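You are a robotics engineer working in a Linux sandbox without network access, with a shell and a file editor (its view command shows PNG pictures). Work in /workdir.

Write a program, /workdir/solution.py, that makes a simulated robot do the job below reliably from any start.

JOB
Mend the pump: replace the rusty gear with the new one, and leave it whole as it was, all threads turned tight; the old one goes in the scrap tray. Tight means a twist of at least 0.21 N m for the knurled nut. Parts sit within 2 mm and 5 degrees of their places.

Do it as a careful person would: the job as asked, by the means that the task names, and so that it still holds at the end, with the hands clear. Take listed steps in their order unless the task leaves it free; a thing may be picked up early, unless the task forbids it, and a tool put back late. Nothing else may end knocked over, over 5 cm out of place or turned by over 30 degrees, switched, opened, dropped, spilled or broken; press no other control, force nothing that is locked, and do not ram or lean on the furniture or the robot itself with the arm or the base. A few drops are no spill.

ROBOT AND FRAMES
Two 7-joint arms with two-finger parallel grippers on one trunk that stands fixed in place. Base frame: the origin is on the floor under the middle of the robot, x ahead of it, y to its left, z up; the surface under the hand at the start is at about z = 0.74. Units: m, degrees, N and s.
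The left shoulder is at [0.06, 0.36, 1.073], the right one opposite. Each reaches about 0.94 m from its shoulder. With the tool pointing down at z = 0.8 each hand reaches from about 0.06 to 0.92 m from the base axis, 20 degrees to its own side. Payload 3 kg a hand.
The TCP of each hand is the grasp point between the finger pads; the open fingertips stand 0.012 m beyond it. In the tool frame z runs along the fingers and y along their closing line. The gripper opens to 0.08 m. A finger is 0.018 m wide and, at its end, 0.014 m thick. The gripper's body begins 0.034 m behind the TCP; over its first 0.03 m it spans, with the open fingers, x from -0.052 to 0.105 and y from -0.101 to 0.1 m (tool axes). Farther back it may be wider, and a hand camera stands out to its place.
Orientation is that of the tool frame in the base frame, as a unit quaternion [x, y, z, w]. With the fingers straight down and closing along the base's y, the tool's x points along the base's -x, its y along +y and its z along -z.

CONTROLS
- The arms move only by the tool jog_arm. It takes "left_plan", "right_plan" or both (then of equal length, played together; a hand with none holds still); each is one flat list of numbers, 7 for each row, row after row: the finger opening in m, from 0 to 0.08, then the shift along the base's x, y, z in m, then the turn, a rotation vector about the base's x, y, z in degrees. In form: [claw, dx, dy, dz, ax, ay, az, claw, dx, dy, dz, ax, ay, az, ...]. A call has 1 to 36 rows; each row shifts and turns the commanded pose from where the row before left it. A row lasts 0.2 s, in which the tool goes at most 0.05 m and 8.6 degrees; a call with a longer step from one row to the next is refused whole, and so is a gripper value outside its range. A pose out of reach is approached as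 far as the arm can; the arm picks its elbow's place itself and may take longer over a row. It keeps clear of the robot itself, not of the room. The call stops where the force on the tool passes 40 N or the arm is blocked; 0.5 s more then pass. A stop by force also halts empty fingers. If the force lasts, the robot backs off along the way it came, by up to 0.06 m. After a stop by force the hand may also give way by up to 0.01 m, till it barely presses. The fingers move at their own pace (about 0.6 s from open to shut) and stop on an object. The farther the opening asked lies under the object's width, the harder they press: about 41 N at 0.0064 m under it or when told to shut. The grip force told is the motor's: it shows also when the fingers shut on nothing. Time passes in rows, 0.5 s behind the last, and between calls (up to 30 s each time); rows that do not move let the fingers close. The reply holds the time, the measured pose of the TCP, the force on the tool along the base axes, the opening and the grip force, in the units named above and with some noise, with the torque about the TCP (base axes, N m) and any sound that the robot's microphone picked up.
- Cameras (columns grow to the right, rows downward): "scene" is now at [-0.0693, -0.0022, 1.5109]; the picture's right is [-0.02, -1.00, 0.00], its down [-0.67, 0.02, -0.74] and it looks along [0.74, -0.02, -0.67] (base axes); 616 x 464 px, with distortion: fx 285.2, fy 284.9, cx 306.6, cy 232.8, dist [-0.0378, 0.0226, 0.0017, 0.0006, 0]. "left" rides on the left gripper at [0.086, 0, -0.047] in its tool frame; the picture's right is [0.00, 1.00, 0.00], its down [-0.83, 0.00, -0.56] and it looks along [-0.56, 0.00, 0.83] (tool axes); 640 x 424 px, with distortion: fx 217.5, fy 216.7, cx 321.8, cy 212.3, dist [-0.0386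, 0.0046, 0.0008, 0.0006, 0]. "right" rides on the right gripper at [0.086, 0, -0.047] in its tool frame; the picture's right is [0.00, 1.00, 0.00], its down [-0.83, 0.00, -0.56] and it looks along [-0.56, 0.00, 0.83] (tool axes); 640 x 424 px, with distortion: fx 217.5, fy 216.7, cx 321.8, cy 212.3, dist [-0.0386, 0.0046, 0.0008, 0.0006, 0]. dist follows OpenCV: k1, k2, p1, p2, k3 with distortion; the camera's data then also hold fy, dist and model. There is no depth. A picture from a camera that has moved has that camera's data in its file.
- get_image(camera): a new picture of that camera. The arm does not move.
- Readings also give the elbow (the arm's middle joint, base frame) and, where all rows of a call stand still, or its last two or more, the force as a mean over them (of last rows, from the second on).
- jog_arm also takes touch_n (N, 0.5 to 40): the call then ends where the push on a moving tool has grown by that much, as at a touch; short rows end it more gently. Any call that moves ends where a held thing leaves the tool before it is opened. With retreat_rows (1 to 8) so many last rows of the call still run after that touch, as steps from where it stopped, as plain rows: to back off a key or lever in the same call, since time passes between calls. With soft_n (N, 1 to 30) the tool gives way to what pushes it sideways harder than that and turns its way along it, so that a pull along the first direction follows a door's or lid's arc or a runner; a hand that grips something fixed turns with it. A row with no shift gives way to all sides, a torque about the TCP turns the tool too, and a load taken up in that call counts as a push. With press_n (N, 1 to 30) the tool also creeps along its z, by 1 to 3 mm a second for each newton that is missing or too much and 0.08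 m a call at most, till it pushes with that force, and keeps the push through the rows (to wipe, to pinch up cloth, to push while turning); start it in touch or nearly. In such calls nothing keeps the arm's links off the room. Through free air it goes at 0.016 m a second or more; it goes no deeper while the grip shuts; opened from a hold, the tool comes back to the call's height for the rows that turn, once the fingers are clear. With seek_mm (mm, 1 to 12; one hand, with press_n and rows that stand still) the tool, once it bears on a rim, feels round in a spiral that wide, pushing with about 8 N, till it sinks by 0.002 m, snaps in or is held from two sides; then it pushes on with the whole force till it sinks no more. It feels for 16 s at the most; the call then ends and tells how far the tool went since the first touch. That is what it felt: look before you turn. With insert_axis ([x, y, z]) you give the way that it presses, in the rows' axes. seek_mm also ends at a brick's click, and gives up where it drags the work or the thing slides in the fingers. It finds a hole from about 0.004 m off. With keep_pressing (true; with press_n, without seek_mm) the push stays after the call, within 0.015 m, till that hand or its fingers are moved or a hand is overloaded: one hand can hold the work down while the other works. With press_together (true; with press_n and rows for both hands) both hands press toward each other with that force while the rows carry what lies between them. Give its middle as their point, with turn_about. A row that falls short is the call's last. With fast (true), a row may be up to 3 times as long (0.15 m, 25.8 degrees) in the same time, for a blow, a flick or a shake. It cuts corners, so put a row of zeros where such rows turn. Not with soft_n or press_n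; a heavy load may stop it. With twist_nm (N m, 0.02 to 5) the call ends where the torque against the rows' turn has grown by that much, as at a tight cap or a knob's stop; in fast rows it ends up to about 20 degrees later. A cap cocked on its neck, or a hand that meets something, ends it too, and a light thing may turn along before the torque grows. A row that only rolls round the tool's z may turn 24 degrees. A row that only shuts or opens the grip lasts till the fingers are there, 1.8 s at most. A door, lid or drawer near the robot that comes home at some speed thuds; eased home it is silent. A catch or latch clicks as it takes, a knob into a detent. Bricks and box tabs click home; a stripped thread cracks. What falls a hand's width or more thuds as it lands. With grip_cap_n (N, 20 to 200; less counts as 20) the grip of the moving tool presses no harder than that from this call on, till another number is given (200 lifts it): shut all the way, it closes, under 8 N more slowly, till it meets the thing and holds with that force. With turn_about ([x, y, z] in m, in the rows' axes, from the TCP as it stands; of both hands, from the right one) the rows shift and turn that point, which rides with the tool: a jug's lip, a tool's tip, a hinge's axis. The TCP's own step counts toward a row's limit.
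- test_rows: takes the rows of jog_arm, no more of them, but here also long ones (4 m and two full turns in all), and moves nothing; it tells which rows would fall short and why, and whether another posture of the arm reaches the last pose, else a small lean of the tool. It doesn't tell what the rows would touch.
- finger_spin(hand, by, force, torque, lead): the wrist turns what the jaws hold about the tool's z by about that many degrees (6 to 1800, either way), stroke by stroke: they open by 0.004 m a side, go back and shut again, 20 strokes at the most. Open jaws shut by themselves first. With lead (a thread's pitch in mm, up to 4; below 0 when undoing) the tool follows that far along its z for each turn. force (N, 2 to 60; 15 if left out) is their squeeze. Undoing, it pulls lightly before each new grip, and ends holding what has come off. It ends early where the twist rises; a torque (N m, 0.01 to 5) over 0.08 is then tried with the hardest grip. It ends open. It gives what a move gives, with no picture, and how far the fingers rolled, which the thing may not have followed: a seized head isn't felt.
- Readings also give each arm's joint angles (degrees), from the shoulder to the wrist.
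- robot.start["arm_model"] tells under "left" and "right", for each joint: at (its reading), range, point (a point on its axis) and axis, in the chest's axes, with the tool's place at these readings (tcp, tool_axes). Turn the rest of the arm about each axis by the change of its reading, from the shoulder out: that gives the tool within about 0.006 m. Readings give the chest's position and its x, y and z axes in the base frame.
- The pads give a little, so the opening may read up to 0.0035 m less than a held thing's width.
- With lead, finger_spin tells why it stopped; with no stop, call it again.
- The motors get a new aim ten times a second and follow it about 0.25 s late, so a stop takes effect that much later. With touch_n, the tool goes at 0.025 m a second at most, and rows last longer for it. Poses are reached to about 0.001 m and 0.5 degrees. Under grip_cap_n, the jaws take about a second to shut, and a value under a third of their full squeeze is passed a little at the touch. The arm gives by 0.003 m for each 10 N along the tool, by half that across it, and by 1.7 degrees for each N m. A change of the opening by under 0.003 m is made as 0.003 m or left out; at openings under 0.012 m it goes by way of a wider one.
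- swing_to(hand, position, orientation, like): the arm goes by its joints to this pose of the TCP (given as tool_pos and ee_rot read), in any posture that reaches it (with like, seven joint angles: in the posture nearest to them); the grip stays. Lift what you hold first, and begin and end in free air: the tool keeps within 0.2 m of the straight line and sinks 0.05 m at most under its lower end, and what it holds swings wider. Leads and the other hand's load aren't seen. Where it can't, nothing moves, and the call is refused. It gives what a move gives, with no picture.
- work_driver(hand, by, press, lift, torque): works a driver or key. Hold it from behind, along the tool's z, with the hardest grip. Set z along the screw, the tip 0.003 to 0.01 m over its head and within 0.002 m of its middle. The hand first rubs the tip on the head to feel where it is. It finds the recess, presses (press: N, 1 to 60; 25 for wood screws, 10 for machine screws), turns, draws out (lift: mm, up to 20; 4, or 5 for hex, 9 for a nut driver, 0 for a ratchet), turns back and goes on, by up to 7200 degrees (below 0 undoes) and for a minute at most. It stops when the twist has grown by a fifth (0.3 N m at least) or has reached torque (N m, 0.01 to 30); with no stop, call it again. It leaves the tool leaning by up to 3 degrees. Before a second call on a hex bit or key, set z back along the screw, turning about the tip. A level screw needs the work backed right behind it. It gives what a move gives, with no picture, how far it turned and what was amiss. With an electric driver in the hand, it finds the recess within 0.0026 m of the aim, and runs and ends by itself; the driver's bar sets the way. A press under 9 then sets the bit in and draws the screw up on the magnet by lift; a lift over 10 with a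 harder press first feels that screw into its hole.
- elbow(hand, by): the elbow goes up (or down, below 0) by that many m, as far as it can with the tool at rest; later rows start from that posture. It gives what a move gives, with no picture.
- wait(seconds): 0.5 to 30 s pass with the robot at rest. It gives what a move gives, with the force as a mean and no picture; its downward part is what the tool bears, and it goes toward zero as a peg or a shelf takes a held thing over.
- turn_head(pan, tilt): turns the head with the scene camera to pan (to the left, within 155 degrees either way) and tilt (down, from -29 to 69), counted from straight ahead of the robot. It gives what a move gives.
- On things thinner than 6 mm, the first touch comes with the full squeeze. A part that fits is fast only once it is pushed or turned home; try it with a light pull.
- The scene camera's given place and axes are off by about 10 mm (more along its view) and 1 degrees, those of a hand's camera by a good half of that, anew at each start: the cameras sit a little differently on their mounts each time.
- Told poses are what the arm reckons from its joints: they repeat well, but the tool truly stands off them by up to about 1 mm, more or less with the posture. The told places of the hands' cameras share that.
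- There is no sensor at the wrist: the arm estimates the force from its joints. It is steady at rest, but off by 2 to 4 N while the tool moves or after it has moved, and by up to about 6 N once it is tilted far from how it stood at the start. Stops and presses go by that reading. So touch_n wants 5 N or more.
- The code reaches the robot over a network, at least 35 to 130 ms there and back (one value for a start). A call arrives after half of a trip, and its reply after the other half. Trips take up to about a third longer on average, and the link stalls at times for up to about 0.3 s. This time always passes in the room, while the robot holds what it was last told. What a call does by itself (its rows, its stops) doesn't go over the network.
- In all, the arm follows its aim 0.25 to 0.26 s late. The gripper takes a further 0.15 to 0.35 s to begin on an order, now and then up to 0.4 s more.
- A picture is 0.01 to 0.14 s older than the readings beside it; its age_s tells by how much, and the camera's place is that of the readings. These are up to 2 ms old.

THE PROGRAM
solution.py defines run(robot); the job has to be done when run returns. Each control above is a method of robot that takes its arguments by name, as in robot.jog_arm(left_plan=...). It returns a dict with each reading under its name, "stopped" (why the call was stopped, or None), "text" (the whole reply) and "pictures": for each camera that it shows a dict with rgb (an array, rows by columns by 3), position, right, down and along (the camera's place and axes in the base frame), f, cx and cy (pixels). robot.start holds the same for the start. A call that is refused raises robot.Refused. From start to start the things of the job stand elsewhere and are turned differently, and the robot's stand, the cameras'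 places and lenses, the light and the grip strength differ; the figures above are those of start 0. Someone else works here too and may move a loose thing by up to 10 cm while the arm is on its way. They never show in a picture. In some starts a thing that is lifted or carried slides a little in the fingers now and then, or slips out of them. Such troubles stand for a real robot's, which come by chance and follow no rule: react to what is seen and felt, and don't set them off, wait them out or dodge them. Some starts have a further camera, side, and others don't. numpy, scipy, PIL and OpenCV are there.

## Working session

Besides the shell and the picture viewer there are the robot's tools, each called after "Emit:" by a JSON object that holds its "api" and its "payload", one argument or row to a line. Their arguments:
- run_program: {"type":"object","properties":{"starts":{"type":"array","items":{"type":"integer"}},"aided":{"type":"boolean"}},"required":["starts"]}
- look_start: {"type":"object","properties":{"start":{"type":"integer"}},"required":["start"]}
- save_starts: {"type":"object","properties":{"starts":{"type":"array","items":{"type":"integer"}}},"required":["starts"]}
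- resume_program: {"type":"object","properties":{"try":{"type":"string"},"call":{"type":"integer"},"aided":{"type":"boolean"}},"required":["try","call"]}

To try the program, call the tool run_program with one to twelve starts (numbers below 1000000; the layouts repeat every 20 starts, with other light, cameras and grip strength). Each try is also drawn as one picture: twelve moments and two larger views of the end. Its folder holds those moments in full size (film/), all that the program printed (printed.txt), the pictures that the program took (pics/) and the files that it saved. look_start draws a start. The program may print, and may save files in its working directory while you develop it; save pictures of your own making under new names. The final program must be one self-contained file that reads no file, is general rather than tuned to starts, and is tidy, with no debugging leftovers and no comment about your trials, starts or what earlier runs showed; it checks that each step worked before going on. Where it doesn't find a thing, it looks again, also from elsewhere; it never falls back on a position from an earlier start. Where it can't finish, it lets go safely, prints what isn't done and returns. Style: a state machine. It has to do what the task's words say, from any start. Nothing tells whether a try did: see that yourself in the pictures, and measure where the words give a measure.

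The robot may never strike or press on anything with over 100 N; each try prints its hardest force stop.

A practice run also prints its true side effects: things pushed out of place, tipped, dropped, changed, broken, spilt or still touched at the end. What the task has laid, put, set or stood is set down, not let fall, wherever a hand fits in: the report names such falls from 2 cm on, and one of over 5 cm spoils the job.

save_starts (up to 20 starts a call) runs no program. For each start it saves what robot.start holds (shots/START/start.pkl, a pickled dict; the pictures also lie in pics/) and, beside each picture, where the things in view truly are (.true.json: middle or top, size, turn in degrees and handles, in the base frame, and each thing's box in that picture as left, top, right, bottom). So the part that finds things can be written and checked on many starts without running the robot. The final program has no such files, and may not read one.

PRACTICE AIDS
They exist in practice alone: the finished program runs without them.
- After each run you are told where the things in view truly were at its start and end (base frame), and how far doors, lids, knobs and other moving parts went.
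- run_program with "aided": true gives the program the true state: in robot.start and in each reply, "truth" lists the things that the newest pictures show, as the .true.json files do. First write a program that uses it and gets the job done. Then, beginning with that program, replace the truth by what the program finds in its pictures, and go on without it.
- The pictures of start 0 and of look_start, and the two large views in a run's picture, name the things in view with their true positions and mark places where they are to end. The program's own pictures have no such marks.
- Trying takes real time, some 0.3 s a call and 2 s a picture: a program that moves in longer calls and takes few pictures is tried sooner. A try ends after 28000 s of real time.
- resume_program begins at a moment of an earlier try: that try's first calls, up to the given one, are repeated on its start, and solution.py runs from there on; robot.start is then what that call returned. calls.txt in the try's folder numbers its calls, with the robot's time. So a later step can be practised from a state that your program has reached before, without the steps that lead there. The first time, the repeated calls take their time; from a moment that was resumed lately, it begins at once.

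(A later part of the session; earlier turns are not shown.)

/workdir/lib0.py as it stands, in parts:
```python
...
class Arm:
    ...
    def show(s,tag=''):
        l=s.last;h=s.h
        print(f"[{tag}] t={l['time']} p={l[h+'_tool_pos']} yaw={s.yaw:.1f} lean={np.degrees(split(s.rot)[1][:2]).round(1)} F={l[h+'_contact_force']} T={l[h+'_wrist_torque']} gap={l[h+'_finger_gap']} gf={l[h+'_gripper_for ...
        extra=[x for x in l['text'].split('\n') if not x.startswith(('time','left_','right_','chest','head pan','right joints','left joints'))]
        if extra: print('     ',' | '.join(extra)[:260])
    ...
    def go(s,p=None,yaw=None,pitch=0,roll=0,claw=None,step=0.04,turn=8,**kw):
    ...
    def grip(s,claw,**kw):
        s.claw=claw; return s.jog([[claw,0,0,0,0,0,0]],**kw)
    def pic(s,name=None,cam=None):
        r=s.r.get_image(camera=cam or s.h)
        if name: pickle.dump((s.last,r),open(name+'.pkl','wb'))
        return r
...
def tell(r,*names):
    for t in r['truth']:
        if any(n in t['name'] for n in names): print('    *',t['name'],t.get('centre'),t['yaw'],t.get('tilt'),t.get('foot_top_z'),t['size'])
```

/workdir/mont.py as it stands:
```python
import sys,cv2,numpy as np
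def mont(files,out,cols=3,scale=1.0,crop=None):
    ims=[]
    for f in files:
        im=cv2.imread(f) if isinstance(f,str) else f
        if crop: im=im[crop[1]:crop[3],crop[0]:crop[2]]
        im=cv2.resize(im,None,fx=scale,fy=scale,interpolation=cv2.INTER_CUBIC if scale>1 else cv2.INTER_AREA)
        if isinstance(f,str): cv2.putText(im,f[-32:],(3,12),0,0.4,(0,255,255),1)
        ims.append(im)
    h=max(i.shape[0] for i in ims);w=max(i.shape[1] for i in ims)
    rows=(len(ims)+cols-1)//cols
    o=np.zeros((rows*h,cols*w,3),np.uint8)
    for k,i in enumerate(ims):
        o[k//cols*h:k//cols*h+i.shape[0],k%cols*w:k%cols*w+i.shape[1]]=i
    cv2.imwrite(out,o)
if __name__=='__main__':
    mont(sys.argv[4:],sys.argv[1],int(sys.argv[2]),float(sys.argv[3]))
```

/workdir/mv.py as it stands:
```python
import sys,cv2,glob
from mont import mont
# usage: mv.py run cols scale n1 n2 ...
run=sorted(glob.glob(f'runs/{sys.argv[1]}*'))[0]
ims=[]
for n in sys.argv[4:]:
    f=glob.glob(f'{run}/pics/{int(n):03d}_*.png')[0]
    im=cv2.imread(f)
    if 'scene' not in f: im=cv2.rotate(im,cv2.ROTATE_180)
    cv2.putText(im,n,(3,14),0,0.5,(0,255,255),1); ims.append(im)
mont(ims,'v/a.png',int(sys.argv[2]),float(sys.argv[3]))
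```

View /workdir/v/b.png

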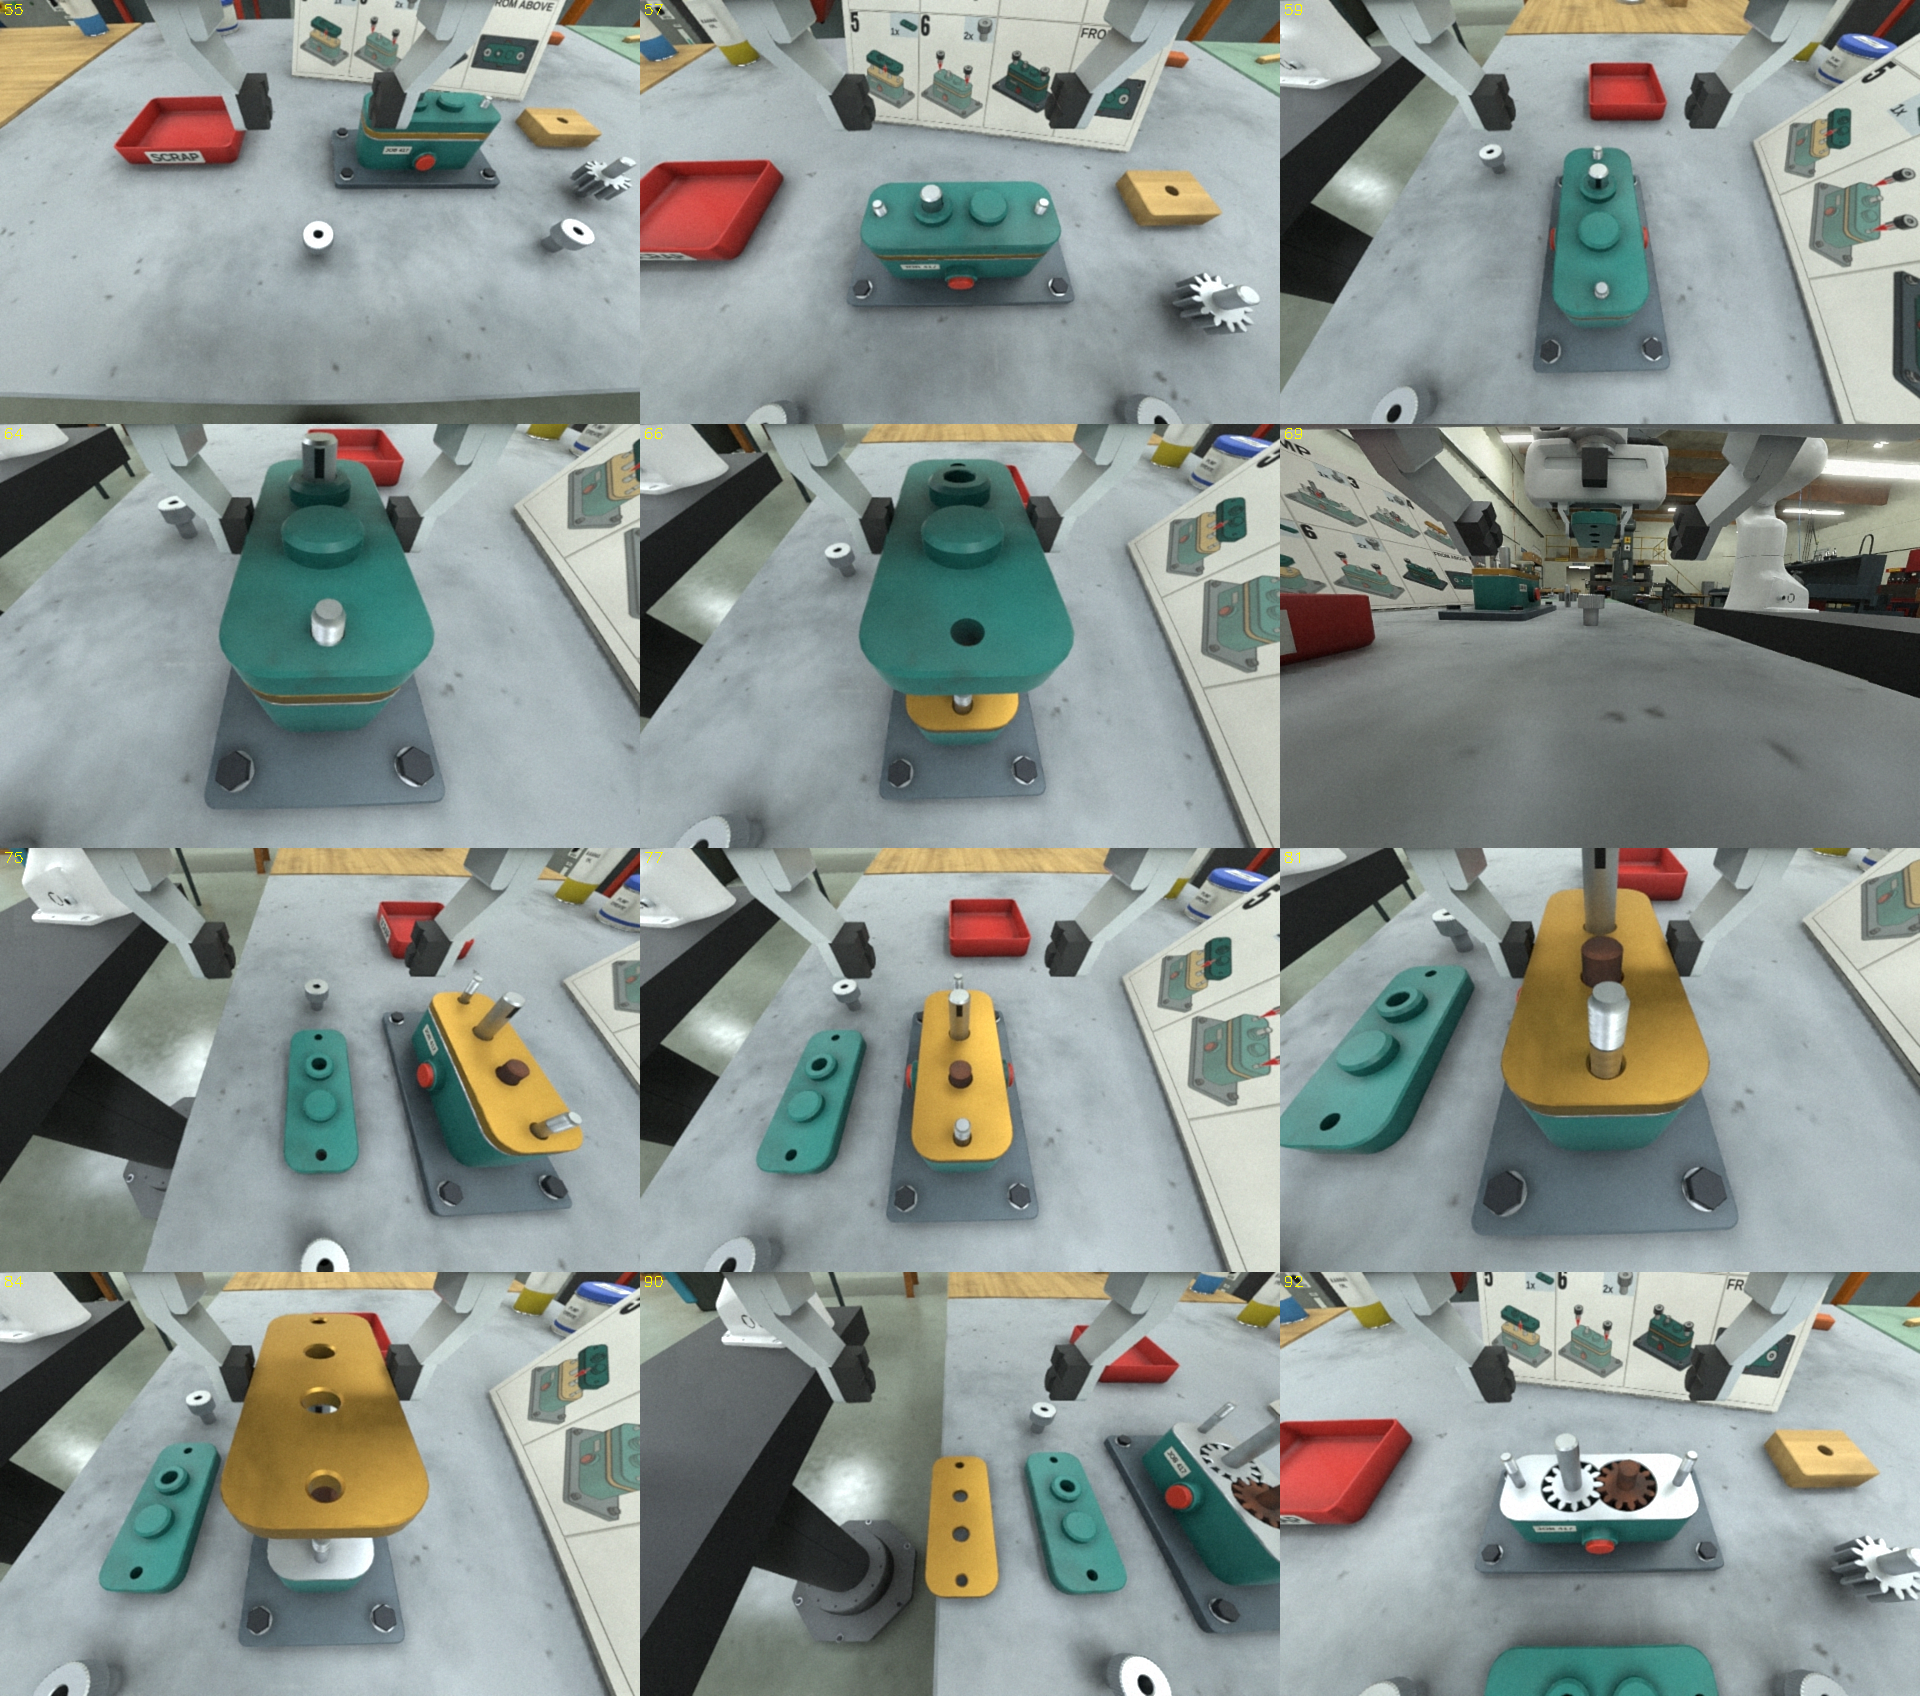

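View /workdir/v/a.png

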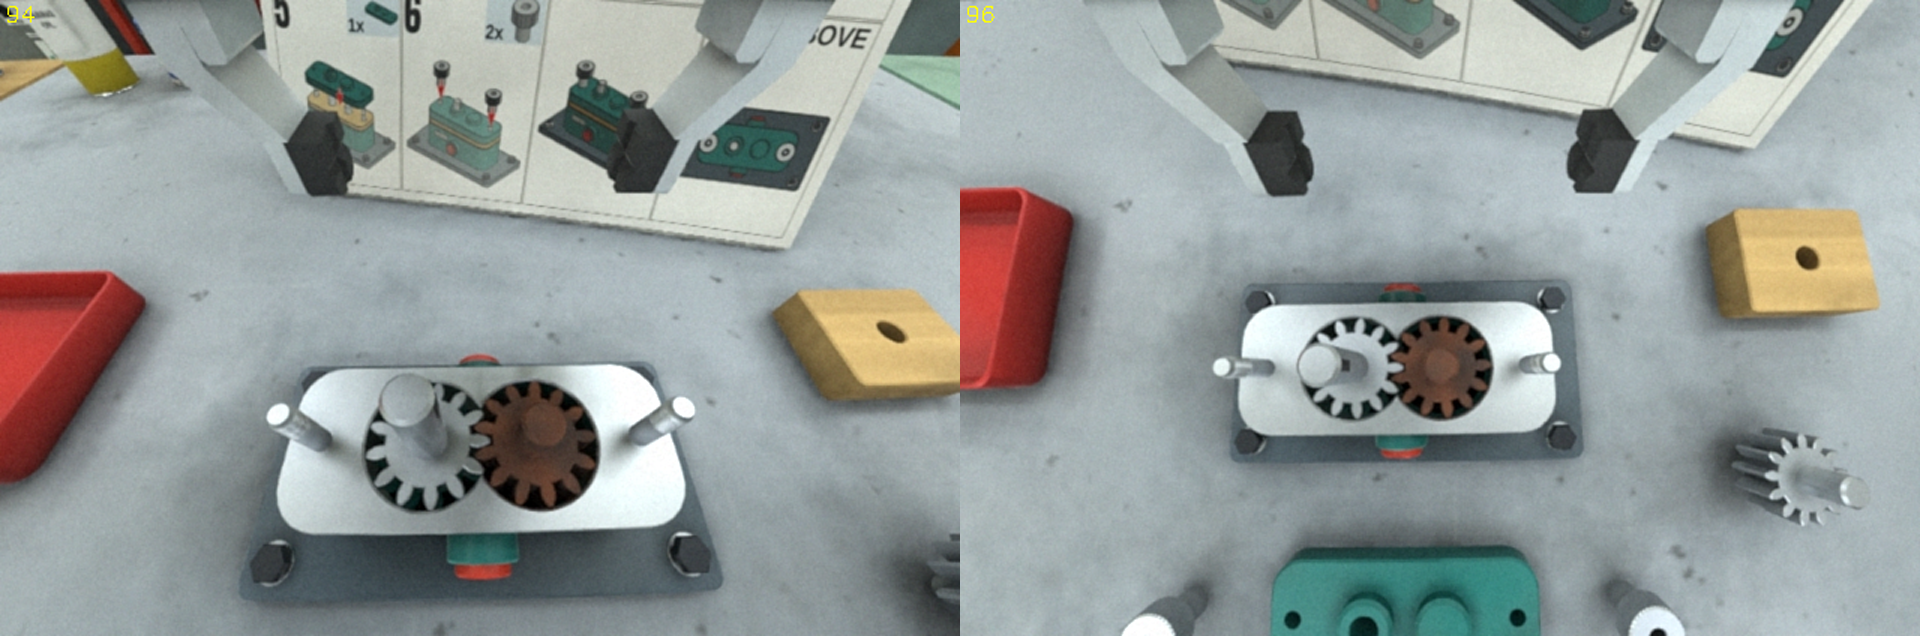

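```bash
cd /workdir; tail -1 runs/005*/calls.txt; cat > t1.py <<'E'
def run(robot):
    a=Arm(robot,'right'); b=Arm(robot,'left')
    c=np.array([0.63,-0.1,0.813]); g=c+[0,-0.0195,0]
    a.go([g[0],g[1],0.89],90,claw=0.03)
    a.go([g[0],g[1],0.808],step=0.01); a.show('at'); a.pic()
    a.grip(0.0,grip_cap_n=50); a.show('grip'); a.pic()
    a.go(a.pos+[0,0,0.05],step=0.005); a.show('lift'); tell(a.pic(),'y gear','e gear')
    a.go(a.pos+[0,0,0.05]); 
    a.go([0.66,0.05,0.91],45); a.go([0.66,0.18,0.85],40,15); a.show('tray'); 
    a.go([0.66,0.18,0.785],step=0.003,touch_n=5); a.show('down')
    a.grip(0.04); a.go(a.pos+[0,0,0.12]); tell(a.pic(),'y gear')
    a.go([g[0]+0.06,g[1],0.88],0,-25); a.pic()
    a.go([g[0]+0.02,g[1],0.87],0,0); a.pic()
    a.go([0.55,-0.12,1.0],0,claw=0.03)
    for p,y,pt in (([0.55,0.10,1.04],-90,56),):
        b.go(p+np.array([0,0.1,0]),y,pt); b.go(p,y,pt); b.show('b')
    for y in (0,90,180,45):
        a.go(None,y); b.pic(f'hand{y}'); a.show('hand')
    b.go([0.5,0.35,1.05],0)
    n=np.array([0.57,-0.302,0.767])
    a.go([n[0],n[1],0.86],90); a.pic()
    a.go([n[0],n[1],0.789],step=0.01); a.show('at'); tell(a.pic(),'w gear')
    a.grip(0.0,grip_cap_n=50); a.show('grip'); a.pic()
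    a.go(a.pos+[0,0,0.11]); a.show('lift'); tell(a.pic(),'w gear')
    a.go([g[0],g[1],0.90]);a.go([g[0],g[1],0.86]); a.show('over'); tell(a.pic(),'w gear','e gear')
E
cat lib0.py t1.py > solution.py
```

```text
82 462.8 s get_image
```

Emit:
{"api": "resume_program", "payload": {
  "try": "runs/005_start2",
  "call": 82,
  "aided": true
}}

```text
start 2: the program ran to its end; ended at 518 s after 41 calls; force stops 0; side effects: gp idler is still touched; picture: runs/006_start2/film.png
truly, at the start (base frame, m): drive gear middle [0.63, -0.081, 0.798], turned -90.0 degrees; new gear middle [0.57, -0.302, 0.767], turned 82.0 degrees; wear plate middle [0.63, -0.1, 0.798], turned -90.0 degrees; pump cover middle [0.63, -0.1, 0.813], turned -90.0 degrees; knurled nut middle [0.63, -0.042, 0.832], turned -90.0 degrees; knurled nut middle [0.63, -0.158, 0.832], turned -90.0 degrees; scrap top [0.68, 0.2, 0.744], turned -90.0 degrees; scrap tray middle [0.68, 0.2, 0.755], turned -90.0 degrees; gear block middle [0.69, -0.34, 0.752], turned -90.0 degrees; gear pump leaflet middle [0.914, -0.156, 0.873], turned -102.0 degrees
truly, at the end (base frame, m): drive gear middle [0.63, -0.081, 0.799], turned -91.0 degrees; new gear middle [0.63, -0.12, 0.838], turned 82.0 degrees; wear plate middle [0.401, -0.099, 0.744], turned -90.0 degrees; pump cover middle [0.501, -0.1, 0.751], turned -90.0 degrees; knurled nut middle [0.5, 0.02, 0.756], turned 86.0 degrees; knurled nut middle [0.501, -0.22, 0.756], turned -179.0 degrees; rusty gear middle [0.657, 0.177, 0.768], turned -138.0 degrees; scrap top [0.68, 0.2, 0.744], turned -90.0 degrees; gear block middle [0.69, -0.34, 0.752], turned -90.0 degrees; gear pump leaflet middle [0.914, -0.156, 0.873],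 turned -102.0 degrees; scrap tray middle [0.68, 0.2, 0.755], turned -90.0 degrees
306, -0.118, 0.8078] yaw=89.9 lean=[-0.1 -0.2] F=[1.3, 1.1, 1.7] T=[-0.2, 0.0, 0.13] gap=0.0294 gf=0.0
[grip] t=469.5 p=[0.6299, -0.1191, 0.8073] yaw=89.9 lean=[-0.1 -0.1] F=[0.2, 0.5, 0.8] T=[-0.1, 0.15, 0.02] gap=0.014 gf=38.8
[lift] t=472.4 p=[0.6304, -0.1193, 0.8566] yaw=89.9 lean=[-0.2 -0.2] F=[3.3, -0.2, -2.8] T=[0.02, 0.23, -0.07] gap=0.014 gf=39.1
    * drive gear [0.63, -0.081, 0.799] -91.0 0 [0.759, 0.838] [0.045, 0.045, 0.079]
    * rusty gear [0.631, -0.12, 0.836] -89.0 0 [0.808, 0.863] [0.045, 0.045, 0.055]
[tray] t=476.8 p=[0.6598, 0.1808, 0.8511] yaw=40.1 lean=[  9.7 -11.6] F=[0.7, -0.5, -2.7] T=[0.01, 0.14, 0.15] gap=0.014 gf=38.7
[down] t=481.9 p=[0.6596, 0.1809, 0.7921] yaw=40.2 lean=[  9.7 -11.5] F=[0.4, 0.9, -1.3] T=[-0.19, 0.07, 0.14] gap=0.014 gf=39.1
      stopped in row 22 (right hand): the force on the tool changed by as much as was asked; the commanded pose now lies on the row's line, as far along as the tool got
    * rusty gear [0.657, 0.177, 0.768] -138.0 43 [0.732, 0.804] [0.045, 0.045, 0.055]
[b] t=494.4 p=[0.5495, 0.1004, 1.0395] yaw=-90.1 lean=[-56.    0.2] F=[1.0, 1.8, -2.1] T=[-0.38, 0.16, -0.44] gap=0.08 gf=0.0
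[hand] t=495.2 p=[0.55, -0.1202, 1.0007] yaw=0.1 lean=[0. 0.] F=[1.9, 0.0, 1.2] T=[0.0, 0.1, -0.01] gap=0.0299 gf=0.1
[hand] t=498.3 p=[0.5502, -0.1202, 1.0009] yaw=89.8 lean=[-0.2  0. ] F=[0.3, 0.8, -1.2] T=[-0.07, 0.04, 0.04] gap=0.0299 gf=0.0
[hand] t=501.4 p=[0.5502, -0.1202, 1.0008] yaw=179.9 lean=[-0.2 -0.2] F=[1.0, 0.5, -0.1] T=[-0.14, -0.05, 0.0] gap=0.0299 gf=0.0
[hand] t=505.5 p=[0.5503, -0.1206, 1.0007] yaw=45.1 lean=[ 0.1 -0.3] F=[1.0, -0.8, -0.6] T=[0.0, 0.01, 0.14] gap=0.0299 gf=0.0
[at] t=513.0 p=[0.5694, -0.3019, 0.7894] yaw=89.8 lean=[ 0.2 -0.1] F=[1.6, 0.7, 1.9] T=[-0.13, 0.13, 0.05] gap=0.0299 gf=0.0
    * new gear [0.57, -0.302, 0.767] 82.0 0 [0.74, 0.795] [0.045, 0.045, 0.055]
[grip] t=514.3 p=[0.5694, -0.3021, 0.7895] yaw=89.8 lean=[-0.4 -0.1] F=[1.2, 0.3, 1.0] T=[-0.1, 0.07, 0.11] gap=0.0136 gf=39.3
[lift] t=515.6 p=[0.569, -0.3024, 0.8991] yaw=89.8 lean=[-0.3  0. ] F=[-0.4, 0.2, -3.8] T=[0.05, -0.14, -0.16] gap=0.0136 gf=39.0
    * new gear [0.569, -0.302, 0.878] 82.0 0 [0.85, 0.905] [0.045, 0.045, 0.055]
[over] t=518.3 p=[0.6297, -0.1194, 0.861] yaw=89.8 lean=[0. 0.] F=[1.7, -0.8, -1.5] T=[-0.03, 0.17, -0.01] gap=0.0136 gf=39.8
    * drive gear [0.63, -0.081, 0.799] -91.0 0 [0.759, 0.838] [0.045, 0.045, 0.079]
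    * new gear [0.63, -0.12, 0.839] 82.0 0 [0.811, 0.866] [0.045, 0.045, 0.055]
```

```bash
cd /workdir; cat runs/006*/printed.txt | head -12; ls runs/006*/pics/*.png runs/006*/
```

```text
[at] t=468.2 p=[0.6306, -0.118, 0.8078] yaw=89.9 lean=[-0.1 -0.2] F=[1.3, 1.1, 1.7] T=[-0.2, 0.0, 0.13] gap=0.0294 gf=0.0
[grip] t=469.5 p=[0.6299, -0.1191, 0.8073] yaw=89.9 lean=[-0.1 -0.1] F=[0.2, 0.5, 0.8] T=[-0.1, 0.15, 0.02] gap=0.014 gf=38.8
[lift] t=472.4 p=[0.6304, -0.1193, 0.8566] yaw=89.9 lean=[-0.2 -0.2] F=[3.3, -0.2, -2.8] T=[0.02, 0.23, -0.07] gap=0.014 gf=39.1
    * drive gear [0.63, -0.081, 0.799] -91.0 0 [0.759, 0.838] [0.045, 0.045, 0.079]
    * rusty gear [0.631, -0.12, 0.836] -89.0 0 [0.808, 0.863] [0.045, 0.045, 0.055]
[tray] t=476.8 p=[0.6598, 0.1808, 0.8511] yaw=40.1 lean=[  9.7 -11.6] F=[0.7, -0.5, -2.7] T=[0.01, 0.14, 0.15] gap=0.014 gf=38.7
[down] t=481.9 p=[0.6596, 0.1809, 0.7921] yaw=40.2 lean=[  9.7 -11.5] F=[0.4, 0.9, -1.3] T=[-0.19, 0.07, 0.14] gap=0.014 gf=39.1
      stopped in row 22 (right hand): the force on the tool changed by as much as was asked; the commanded pose now lies on the row's line, as far along as the tool got
    * rusty gear [0.657, 0.177, 0.768] -138.0 43 [0.732, 0.804] [0.045, 0.045, 0.055]
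[b] t=494.4 p=[0.5495, 0.1004, 1.0395] yaw=-90.1 lean=[-56.    0.2] F=[1.0, 1.8, -2.1] T=[-0.38, 0.16, -0.44] gap=0.08 gf=0.0
[hand] t=495.2 p=[0.55, -0.1202, 1.0007] yaw=0.1 lean=[0. 0.] F=[1.9, 0.0, 1.2] T=[0.0, 0.1, -0.01] gap=0.0299 gf=0.1
[hand] t=498.3 p=[0.5502, -0.1202, 1.0009] yaw=89.8 lean=[-0.2  0. ] F=[0.3, 0.8, -1.2] T=[-0.07, 0.04, 0.04] gap=0.0299 gf=0.0
runs/006_start2/pics/098_right.png
runs/006_start2/pics/101_right.png
runs/006_start2/pics/103_right.png
runs/006_start2/pics/105_right.png
runs/006_start2/pics/113_right.png
runs/006_start2/pics/115_right.png
runs/006_start2/pics/117_right.png
runs/006_start2/pics/122_left.png
runs/006_start2/pics/124_left.png
runs/006_start2/pics/127_left.png
runs/006_start2/pics/129_left.png
runs/006_start2/pics/132_right.png
runs/006_start2/pics/134_right.png
runs/006_start2/pics/136_right.png
runs/006_start2/pics/138_right.png
runs/006_start2/pics/141_right.png

runs/006_start2/:
calls.txt
film
film.png
hand0.pkl
hand180.pkl
hand45.pkl
hand90.pkl
pics
printed.txt
solution.py
```

```bash
cd /workdir; python3 mv.py 006 3 1 101 103 105 113 115 117 132 136 141; cp v/a.png v/b.png; python3 mv.py 006 2 1.4 122 124 127 129
```

```text
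(no output)
```

View /workdir/v/b.png

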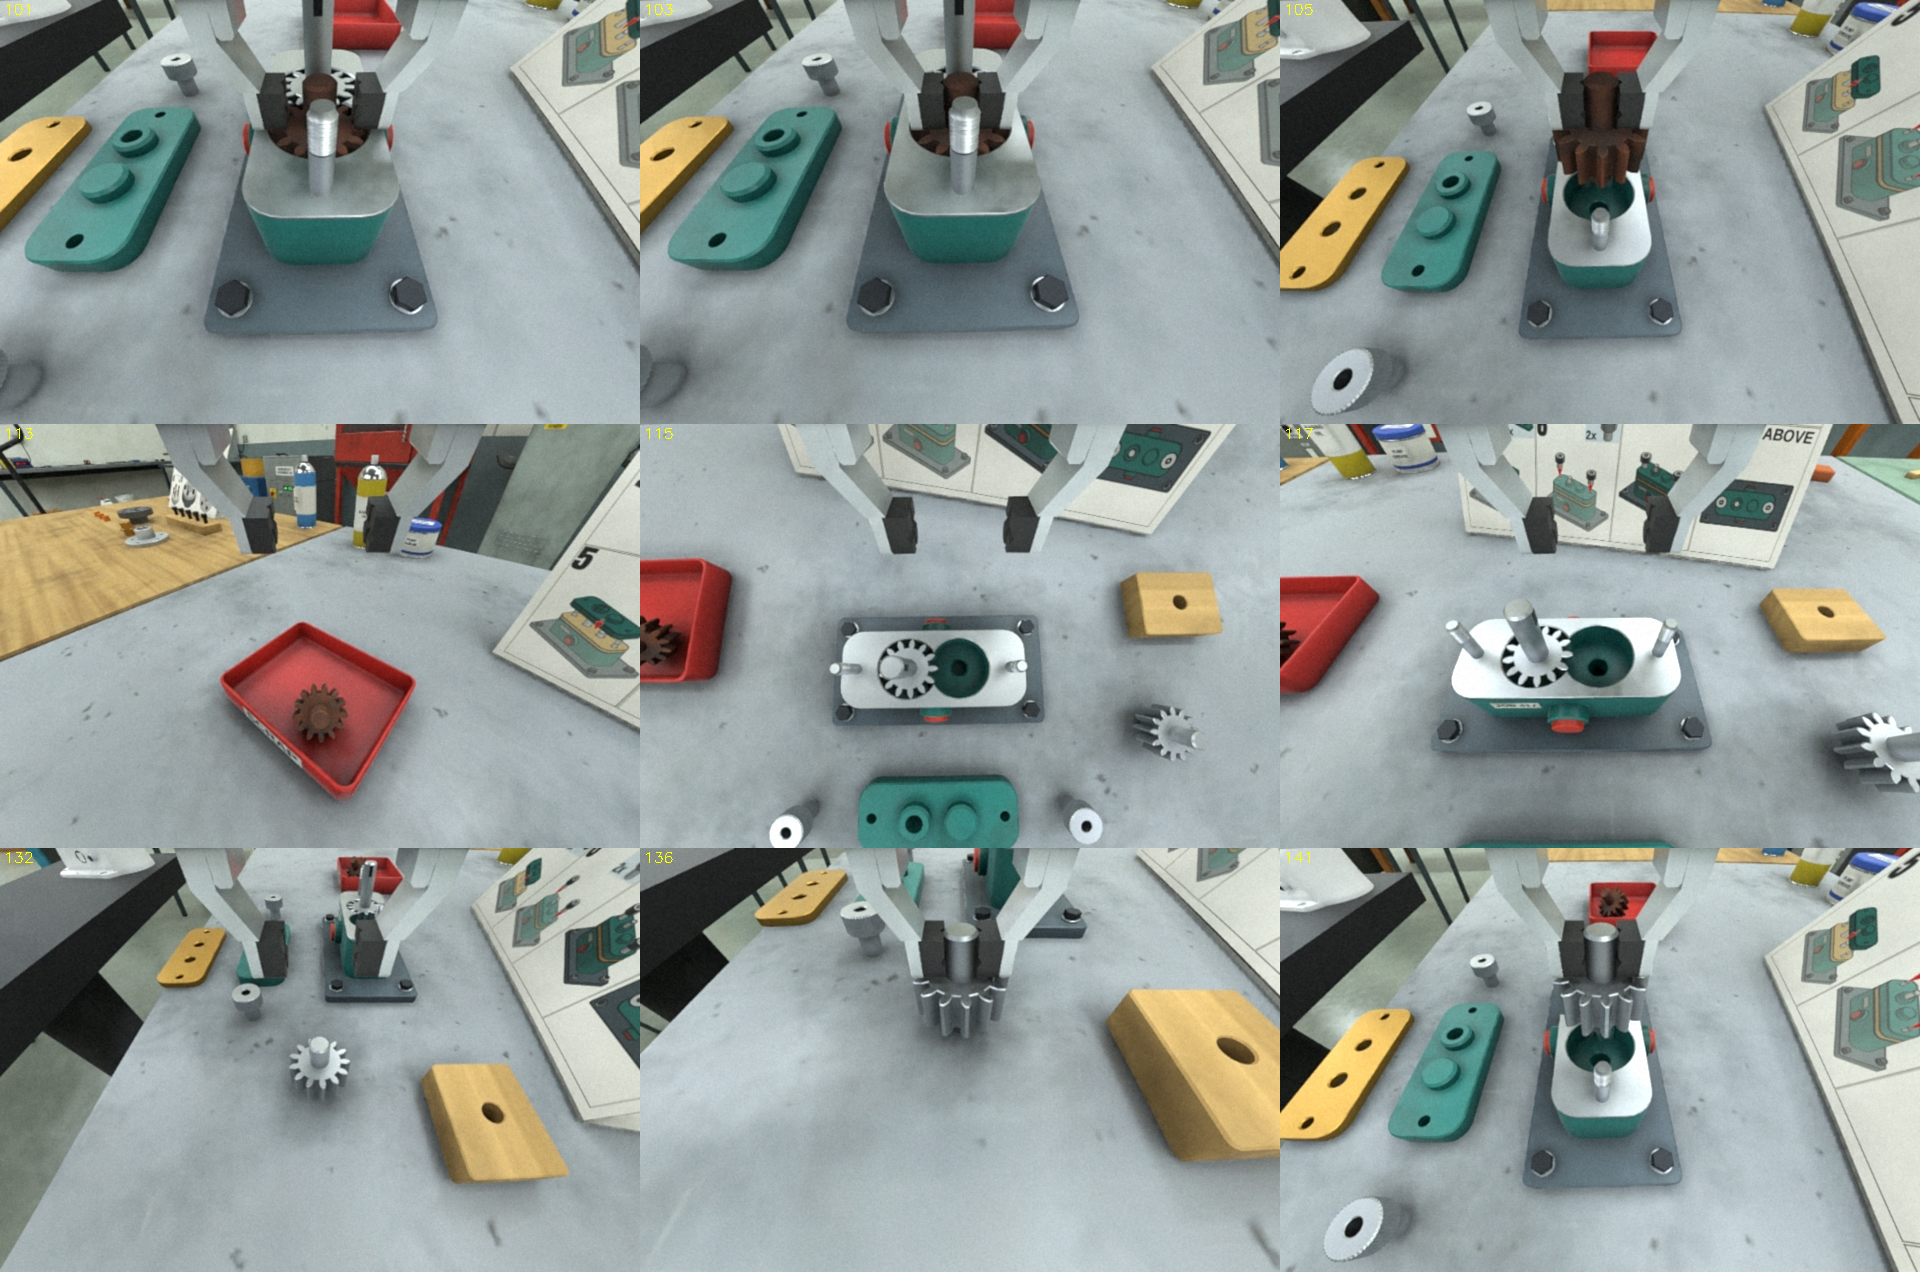

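View /workdir/v/a.png

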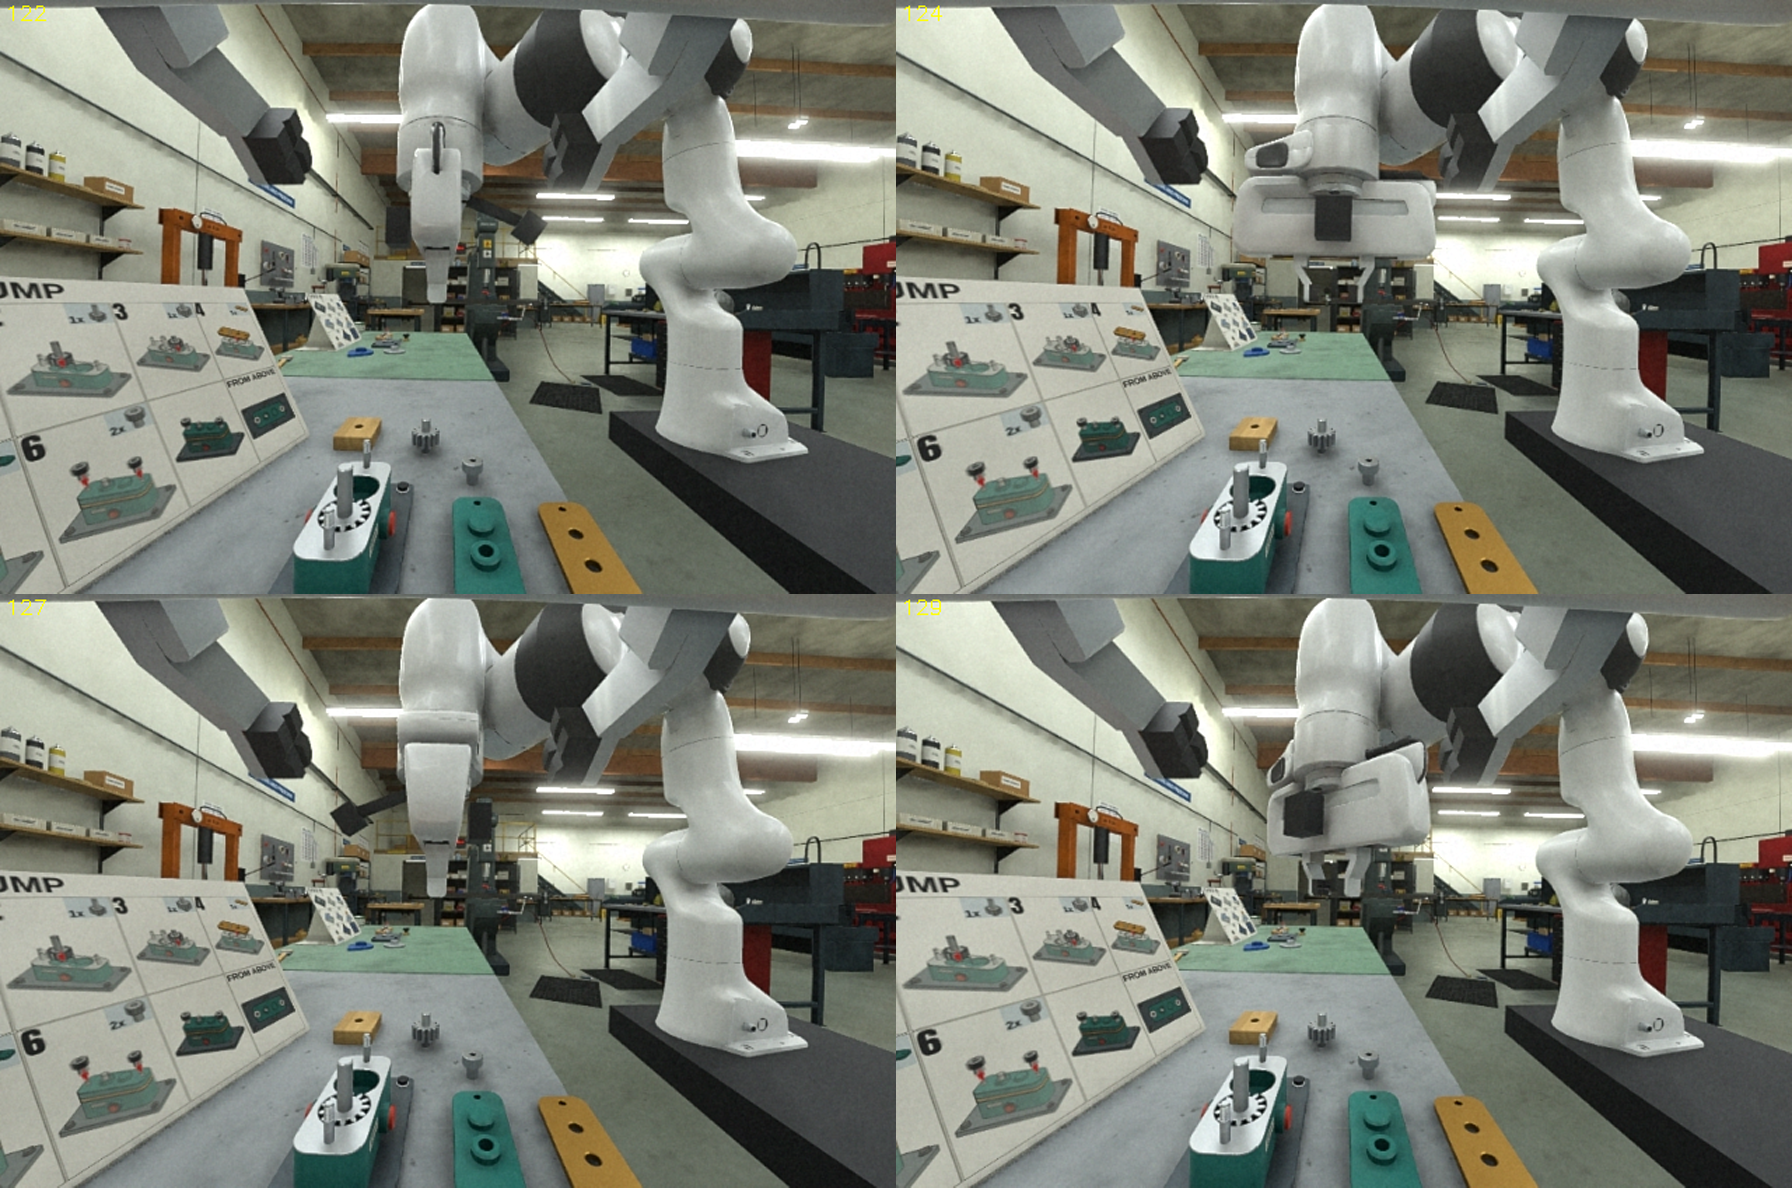

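```bash
cd /workdir; tail -1 runs/006*/calls.txt; cat > t1.py <<'E'
def run(robot):
    a=Arm(robot,'right'); b=Arm(robot,'left')
    c=np.array([0.63,-0.1,0.813]); g=c+[0,-0.0195,0]
    for yaw,dx,dy in ((90,0,0),(84,0,0),(99,0,0),(105,0,0),(99,0.001,0),(99,0,-0.001),(99,0,0.001),(99,0.002,0),(99,0,-0.002),(99,0,0)):
        a.go([g[0]+dx,g[1]+dy,0.848],yaw,step=0.01);a.go([g[0]+dx,g[1]+dy,0.848],yaw)
        a.go([g[0]+dx,g[1]+dy,0.803],yaw,step=0.004,touch_n=6); a.show(f'ins {yaw} {dx} {dy}'); tell(a.pic(),'w gear','e gear')
        if (yaw,dx,dy)!=(99,0,0) or a.last['time']<560: a.go(a.pos*[1,1,0]+[0,0,0.848],step=0.01)
    a.grip(0.03); a.go(a.pos+[0,0,0.08]); tell(a.pic(),'w gear','e gear')
E
cat lib0.py t1.py > solution.py
```

```text
123 518.4 s get_image
```

Emit:
{"api": "resume_program", "payload": {
  "try": "runs/006_start2",
  "call": 123,
  "aided": true
}}

```text
start 2: the program ran to its end; ended at 570 s after 52 calls; force stops 0; side effects: none; picture: runs/007_start2/film.png
truly, at the start (base frame, m): drive gear middle [0.63, -0.081, 0.798], turned -90.0 degrees; new gear middle [0.57, -0.302, 0.767], turned 82.0 degrees; wear plate middle [0.63, -0.1, 0.798], turned -90.0 degrees; pump cover middle [0.63, -0.1, 0.813], turned -90.0 degrees; knurled nut middle [0.63, -0.042, 0.832], turned -90.0 degrees; knurled nut middle [0.63, -0.158, 0.832], turned -90.0 degrees; scrap top [0.68, 0.2, 0.744], turned -90.0 degrees; scrap tray middle [0.68, 0.2, 0.755], turned -90.0 degrees; gear block middle [0.69, -0.34, 0.752], turned -90.0 degrees; gear pump leaflet middle [0.914, -0.156, 0.873], turned -102.0 degrees
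truly, at the end (base frame, m): drive gear middle [0.63, -0.081, 0.799], turned -91.0 degrees; new gear middle [0.63, -0.121, 0.8], turned 90.0 degrees; wear plate middle [0.401, -0.099, 0.744], turned -90.0 degrees; pump cover middle [0.501, -0.1, 0.751], turned -90.0 degrees; knurled nut middle [0.5, 0.02, 0.756], turned 86.0 degrees; knurled nut middle [0.501, -0.22, 0.756], turned -179.0 degrees; rusty gear middle [0.657, 0.177, 0.768], turned -138.0 degrees; scrap top [0.68, 0.2, 0.744], turned -90.0 degrees; gear block middle [0.69, -0.34, 0.752], turned -90.0 degrees; gear pump leaflet middle [0.914, -0.156, 0.873], turned -102.0 degrees; scrap tray middle [0.68, 0.2, 0.755], turned -90.0 degrees
] t=548.4 p=[0.6305, -0.12, 0.8282] yaw=98.8 lean=[-0.1 -0.1] F=[1.9, 0.1, -2.3] T=[0.0, 0.04, 0.09] gap=0.0136 gf=38.5
      stopped in row 8 (right hand): the force on the tool changed by as much as was asked; the commanded pose now lies on the row's line, as far along as the tool got
    * drive gear [0.63, -0.081, 0.799] -91.0 0 [0.759, 0.838] [0.045, 0.045, 0.079]
    * new gear [0.631, -0.12, 0.806] 90.0 1 [0.778, 0.834] [0.045, 0.045, 0.055]
[ins 99 0 0.001] t=553.3 p=[0.6299, -0.1194, 0.8266] yaw=99.2 lean=[ 0.1 -0.1] F=[0.5, -1.1, -1.3] T=[0.13, 0.03, 0.0] gap=0.0136 gf=38.8
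      stopped in row 8 (right hand): the force on the tool changed by as much as was asked; the commanded pose now lies on the row's line, as far along as the tool got
    * drive gear [0.63, -0.081, 0.799] -91.0 0 [0.759, 0.838] [0.045, 0.045, 0.079]
    * new gear [0.63, -0.119, 0.805] 89.0 5 [0.775, 0.835] [0.045, 0.045, 0.055]
[ins 99 0.002 0] t=558.2 p=[0.6317, -0.1187, 0.8282] yaw=99.2 lean=[-0.2  0.3] F=[-1.0, 0.5, -1.6] T=[-0.04, -0.11, 0.06] gap=0.0136 gf=39.0
      stopped in row 8 (right hand): the force on the tool changed by as much as was asked; the commanded pose now lies on the row's line, as far along as the tool got
    * drive gear [0.63, -0.081, 0.799] -91.0 0 [0.759, 0.838] [0.045, 0.045, 0.079]
    * new gear [0.631, -0.119, 0.807] 89.0 5 [0.777, 0.837] [0.045, 0.045, 0.055]
[ins 99 0 -0.002] t=563.1 p=[0.63, -0.1212, 0.826] yaw=99.1 lean=[ 0.3 -0.4] F=[1.0, 0.9, -2.2] T=[-0.1, 0.02, 0.02] gap=0.0136 gf=39.5
      stopped in row 8 (right hand): the force on the tool changed by as much as was asked; the commanded pose now lies on the row's line, as far along as the tool got
    * drive gear [0.63, -0.081, 0.799] -91.0 0 [0.759, 0.838] [0.045, 0.045, 0.079]
    * new gear [0.63, -0.121, 0.805] 89.0 6 [0.774, 0.835] [0.045, 0.045, 0.055]
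[ins 99 0 0] t=568.1 p=[0.6301, -0.1189, 0.8267] yaw=99.0 lean=[-0.1 -0.2] F=[0.7, -1.0, -1.8] T=[0.0, -0.04, 0.04] gap=0.0136 gf=38.8
      stopped in row 8 (right hand): the force on the tool changed by as much as was asked; the commanded pose now lies on the row's line, as far along as the tool got
    * drive gear [0.63, -0.081, 0.799] -91.0 0 [0.759, 0.838] [0.045, 0.045, 0.079]
    * new gear [0.63, -0.118, 0.806] 89.0 6 [0.775, 0.836] [0.045, 0.045, 0.055]
    * drive gear [0.63, -0.081, 0.799] -91.0 0 [0.759, 0.838] [0.045, 0.045, 0.079]
    * new gear [0.63, -0.121, 0.8] 90.0 27 [0.766, 0.835] [0.045, 0.045, 0.055]
```

```bash
cd /workdir; grep -v stopped runs/007*/printed.txt | head -12
```

```text
[ins 90 0 0] t=522.2 p=[0.6302, -0.1187, 0.8276] yaw=90.4 lean=[-0.   0.2] F=[0.2, -1.7, -0.6] T=[0.17, -0.04, 0.03] gap=0.0136 gf=39.2
    * drive gear [0.63, -0.081, 0.799] -92.0 0 [0.759, 0.838] [0.045, 0.045, 0.079]
    * new gear [0.63, -0.119, 0.806] 82.0 0 [0.778, 0.834] [0.045, 0.045, 0.055]
[ins 84 0 0] t=528.2 p=[0.6298, -0.119, 0.8085] yaw=83.8 lean=[-0.  -0.2] F=[3.1, 1.3, -2.5] T=[-0.06, 0.14, 0.11] gap=0.0136 gf=39.6
    * drive gear [0.63, -0.081, 0.799] -91.0 0 [0.759, 0.838] [0.045, 0.045, 0.079]
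    * new gear [0.63, -0.119, 0.787] 75.0 0 [0.759, 0.814] [0.045, 0.045, 0.055]
[ins 99 0 0] t=533.5 p=[0.63, -0.1196, 0.8281] yaw=99.2 lean=[0. 0.] F=[0.3, 0.6, -2.3] T=[-0.21, -0.08, 0.06] gap=0.0136 gf=38.7
    * drive gear [0.63, -0.081, 0.799] -91.0 0 [0.759, 0.838] [0.045, 0.045, 0.079]
    * new gear [0.63, -0.12, 0.806] 90.0 1 [0.779, 0.834] [0.045, 0.045, 0.055]
[ins 105 0 0] t=538.4 p=[0.6303, -0.12, 0.828] yaw=105.0 lean=[-0.1  0.1] F=[1.5, -0.7, -1.8] T=[0.06, 0.06, 0.0] gap=0.0136 gf=38.4
    * drive gear [0.63, -0.081, 0.799] -91.0 0 [0.759, 0.838] [0.045, 0.045, 0.079]
    * new gear [0.63, -0.12, 0.806] 96.0 1 [0.778, 0.834] [0.045, 0.045, 0.055]
```

```bash
cd /workdir; cat > t1.py <<'E'
def at(a,p,yaw,**kw):
    a.go(p,yaw,**kw); a.go(p,yaw)
def run(robot):
    a=Arm(robot,'right'); b=Arm(robot,'left')
    c=np.array([0.63,-0.1,0.813]); g=c+[0,-0.0195,0]
    at(a,[g[0],g[1],0.848],84,step=0.01)
    a.go([g[0],g[1],0.803],84,step=0.004,touch_n=6); a.show('ins')
    a.grip(0.026); a.go(a.pos+[0,0,0.08]); tell(a.pic(),'w gear','e gear')
    a.go([0.401,-0.099,0.88],90,claw=0.08); at(a,[0.401,-0.099,0.753],90); a.grip(0); a.show('grip')
    a.go(a.pos+[0,0,0.12]); a.go([0.63,-0.1,0.87],90); at(a,[0.63,-0.1,0.855],90); tell(a.pic(),'plate')
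    a.go([0.63,-0.1,0.80],90,step=0.004,touch_n=6); a.show('plate'); a.grip(0.08); a.go(a.pos+[0,0,0.08]); tell(a.pic(),'plate')
    a.go([0.501,-0.1,0.88],90,claw=0.08); at(a,[0.501,-0.1,0.7535],90); a.grip(0); a.show('grip')
    a.go(a.pos+[0,0,0.12]); a.go([0.63,-0.1,0.87],90); at(a,[0.63,-0.1,0.857],90); tell(a.pic(),'cover')
    a.go([0.63,-0.1,0.81],90,step=0.004,touch_n=6); a.show('cover'); a.grip(0.08); a.go(a.pos+[0,0,0.08]); tell(a.pic(),'cover')
    a.go([0.501,-0.22,0.88],200,claw=0.045); at(a,[0.501,-0.22,0.768],200); a.grip(0); a.show('grip')
    a.go(a.pos+[0,0,0.12]); a.go([0.63,-0.158,0.88],240); at(a,[0.63,-0.158,0.862],240); tell(a.pic(),'nut')
    a.go([0.63,-0.158,0.845],240,step=0.003,touch_n=5); a.show('nut'); tell(a.pic(),'nut')
E
cat lib0.py t1.py > solution.py
```

```text
(no output)
```

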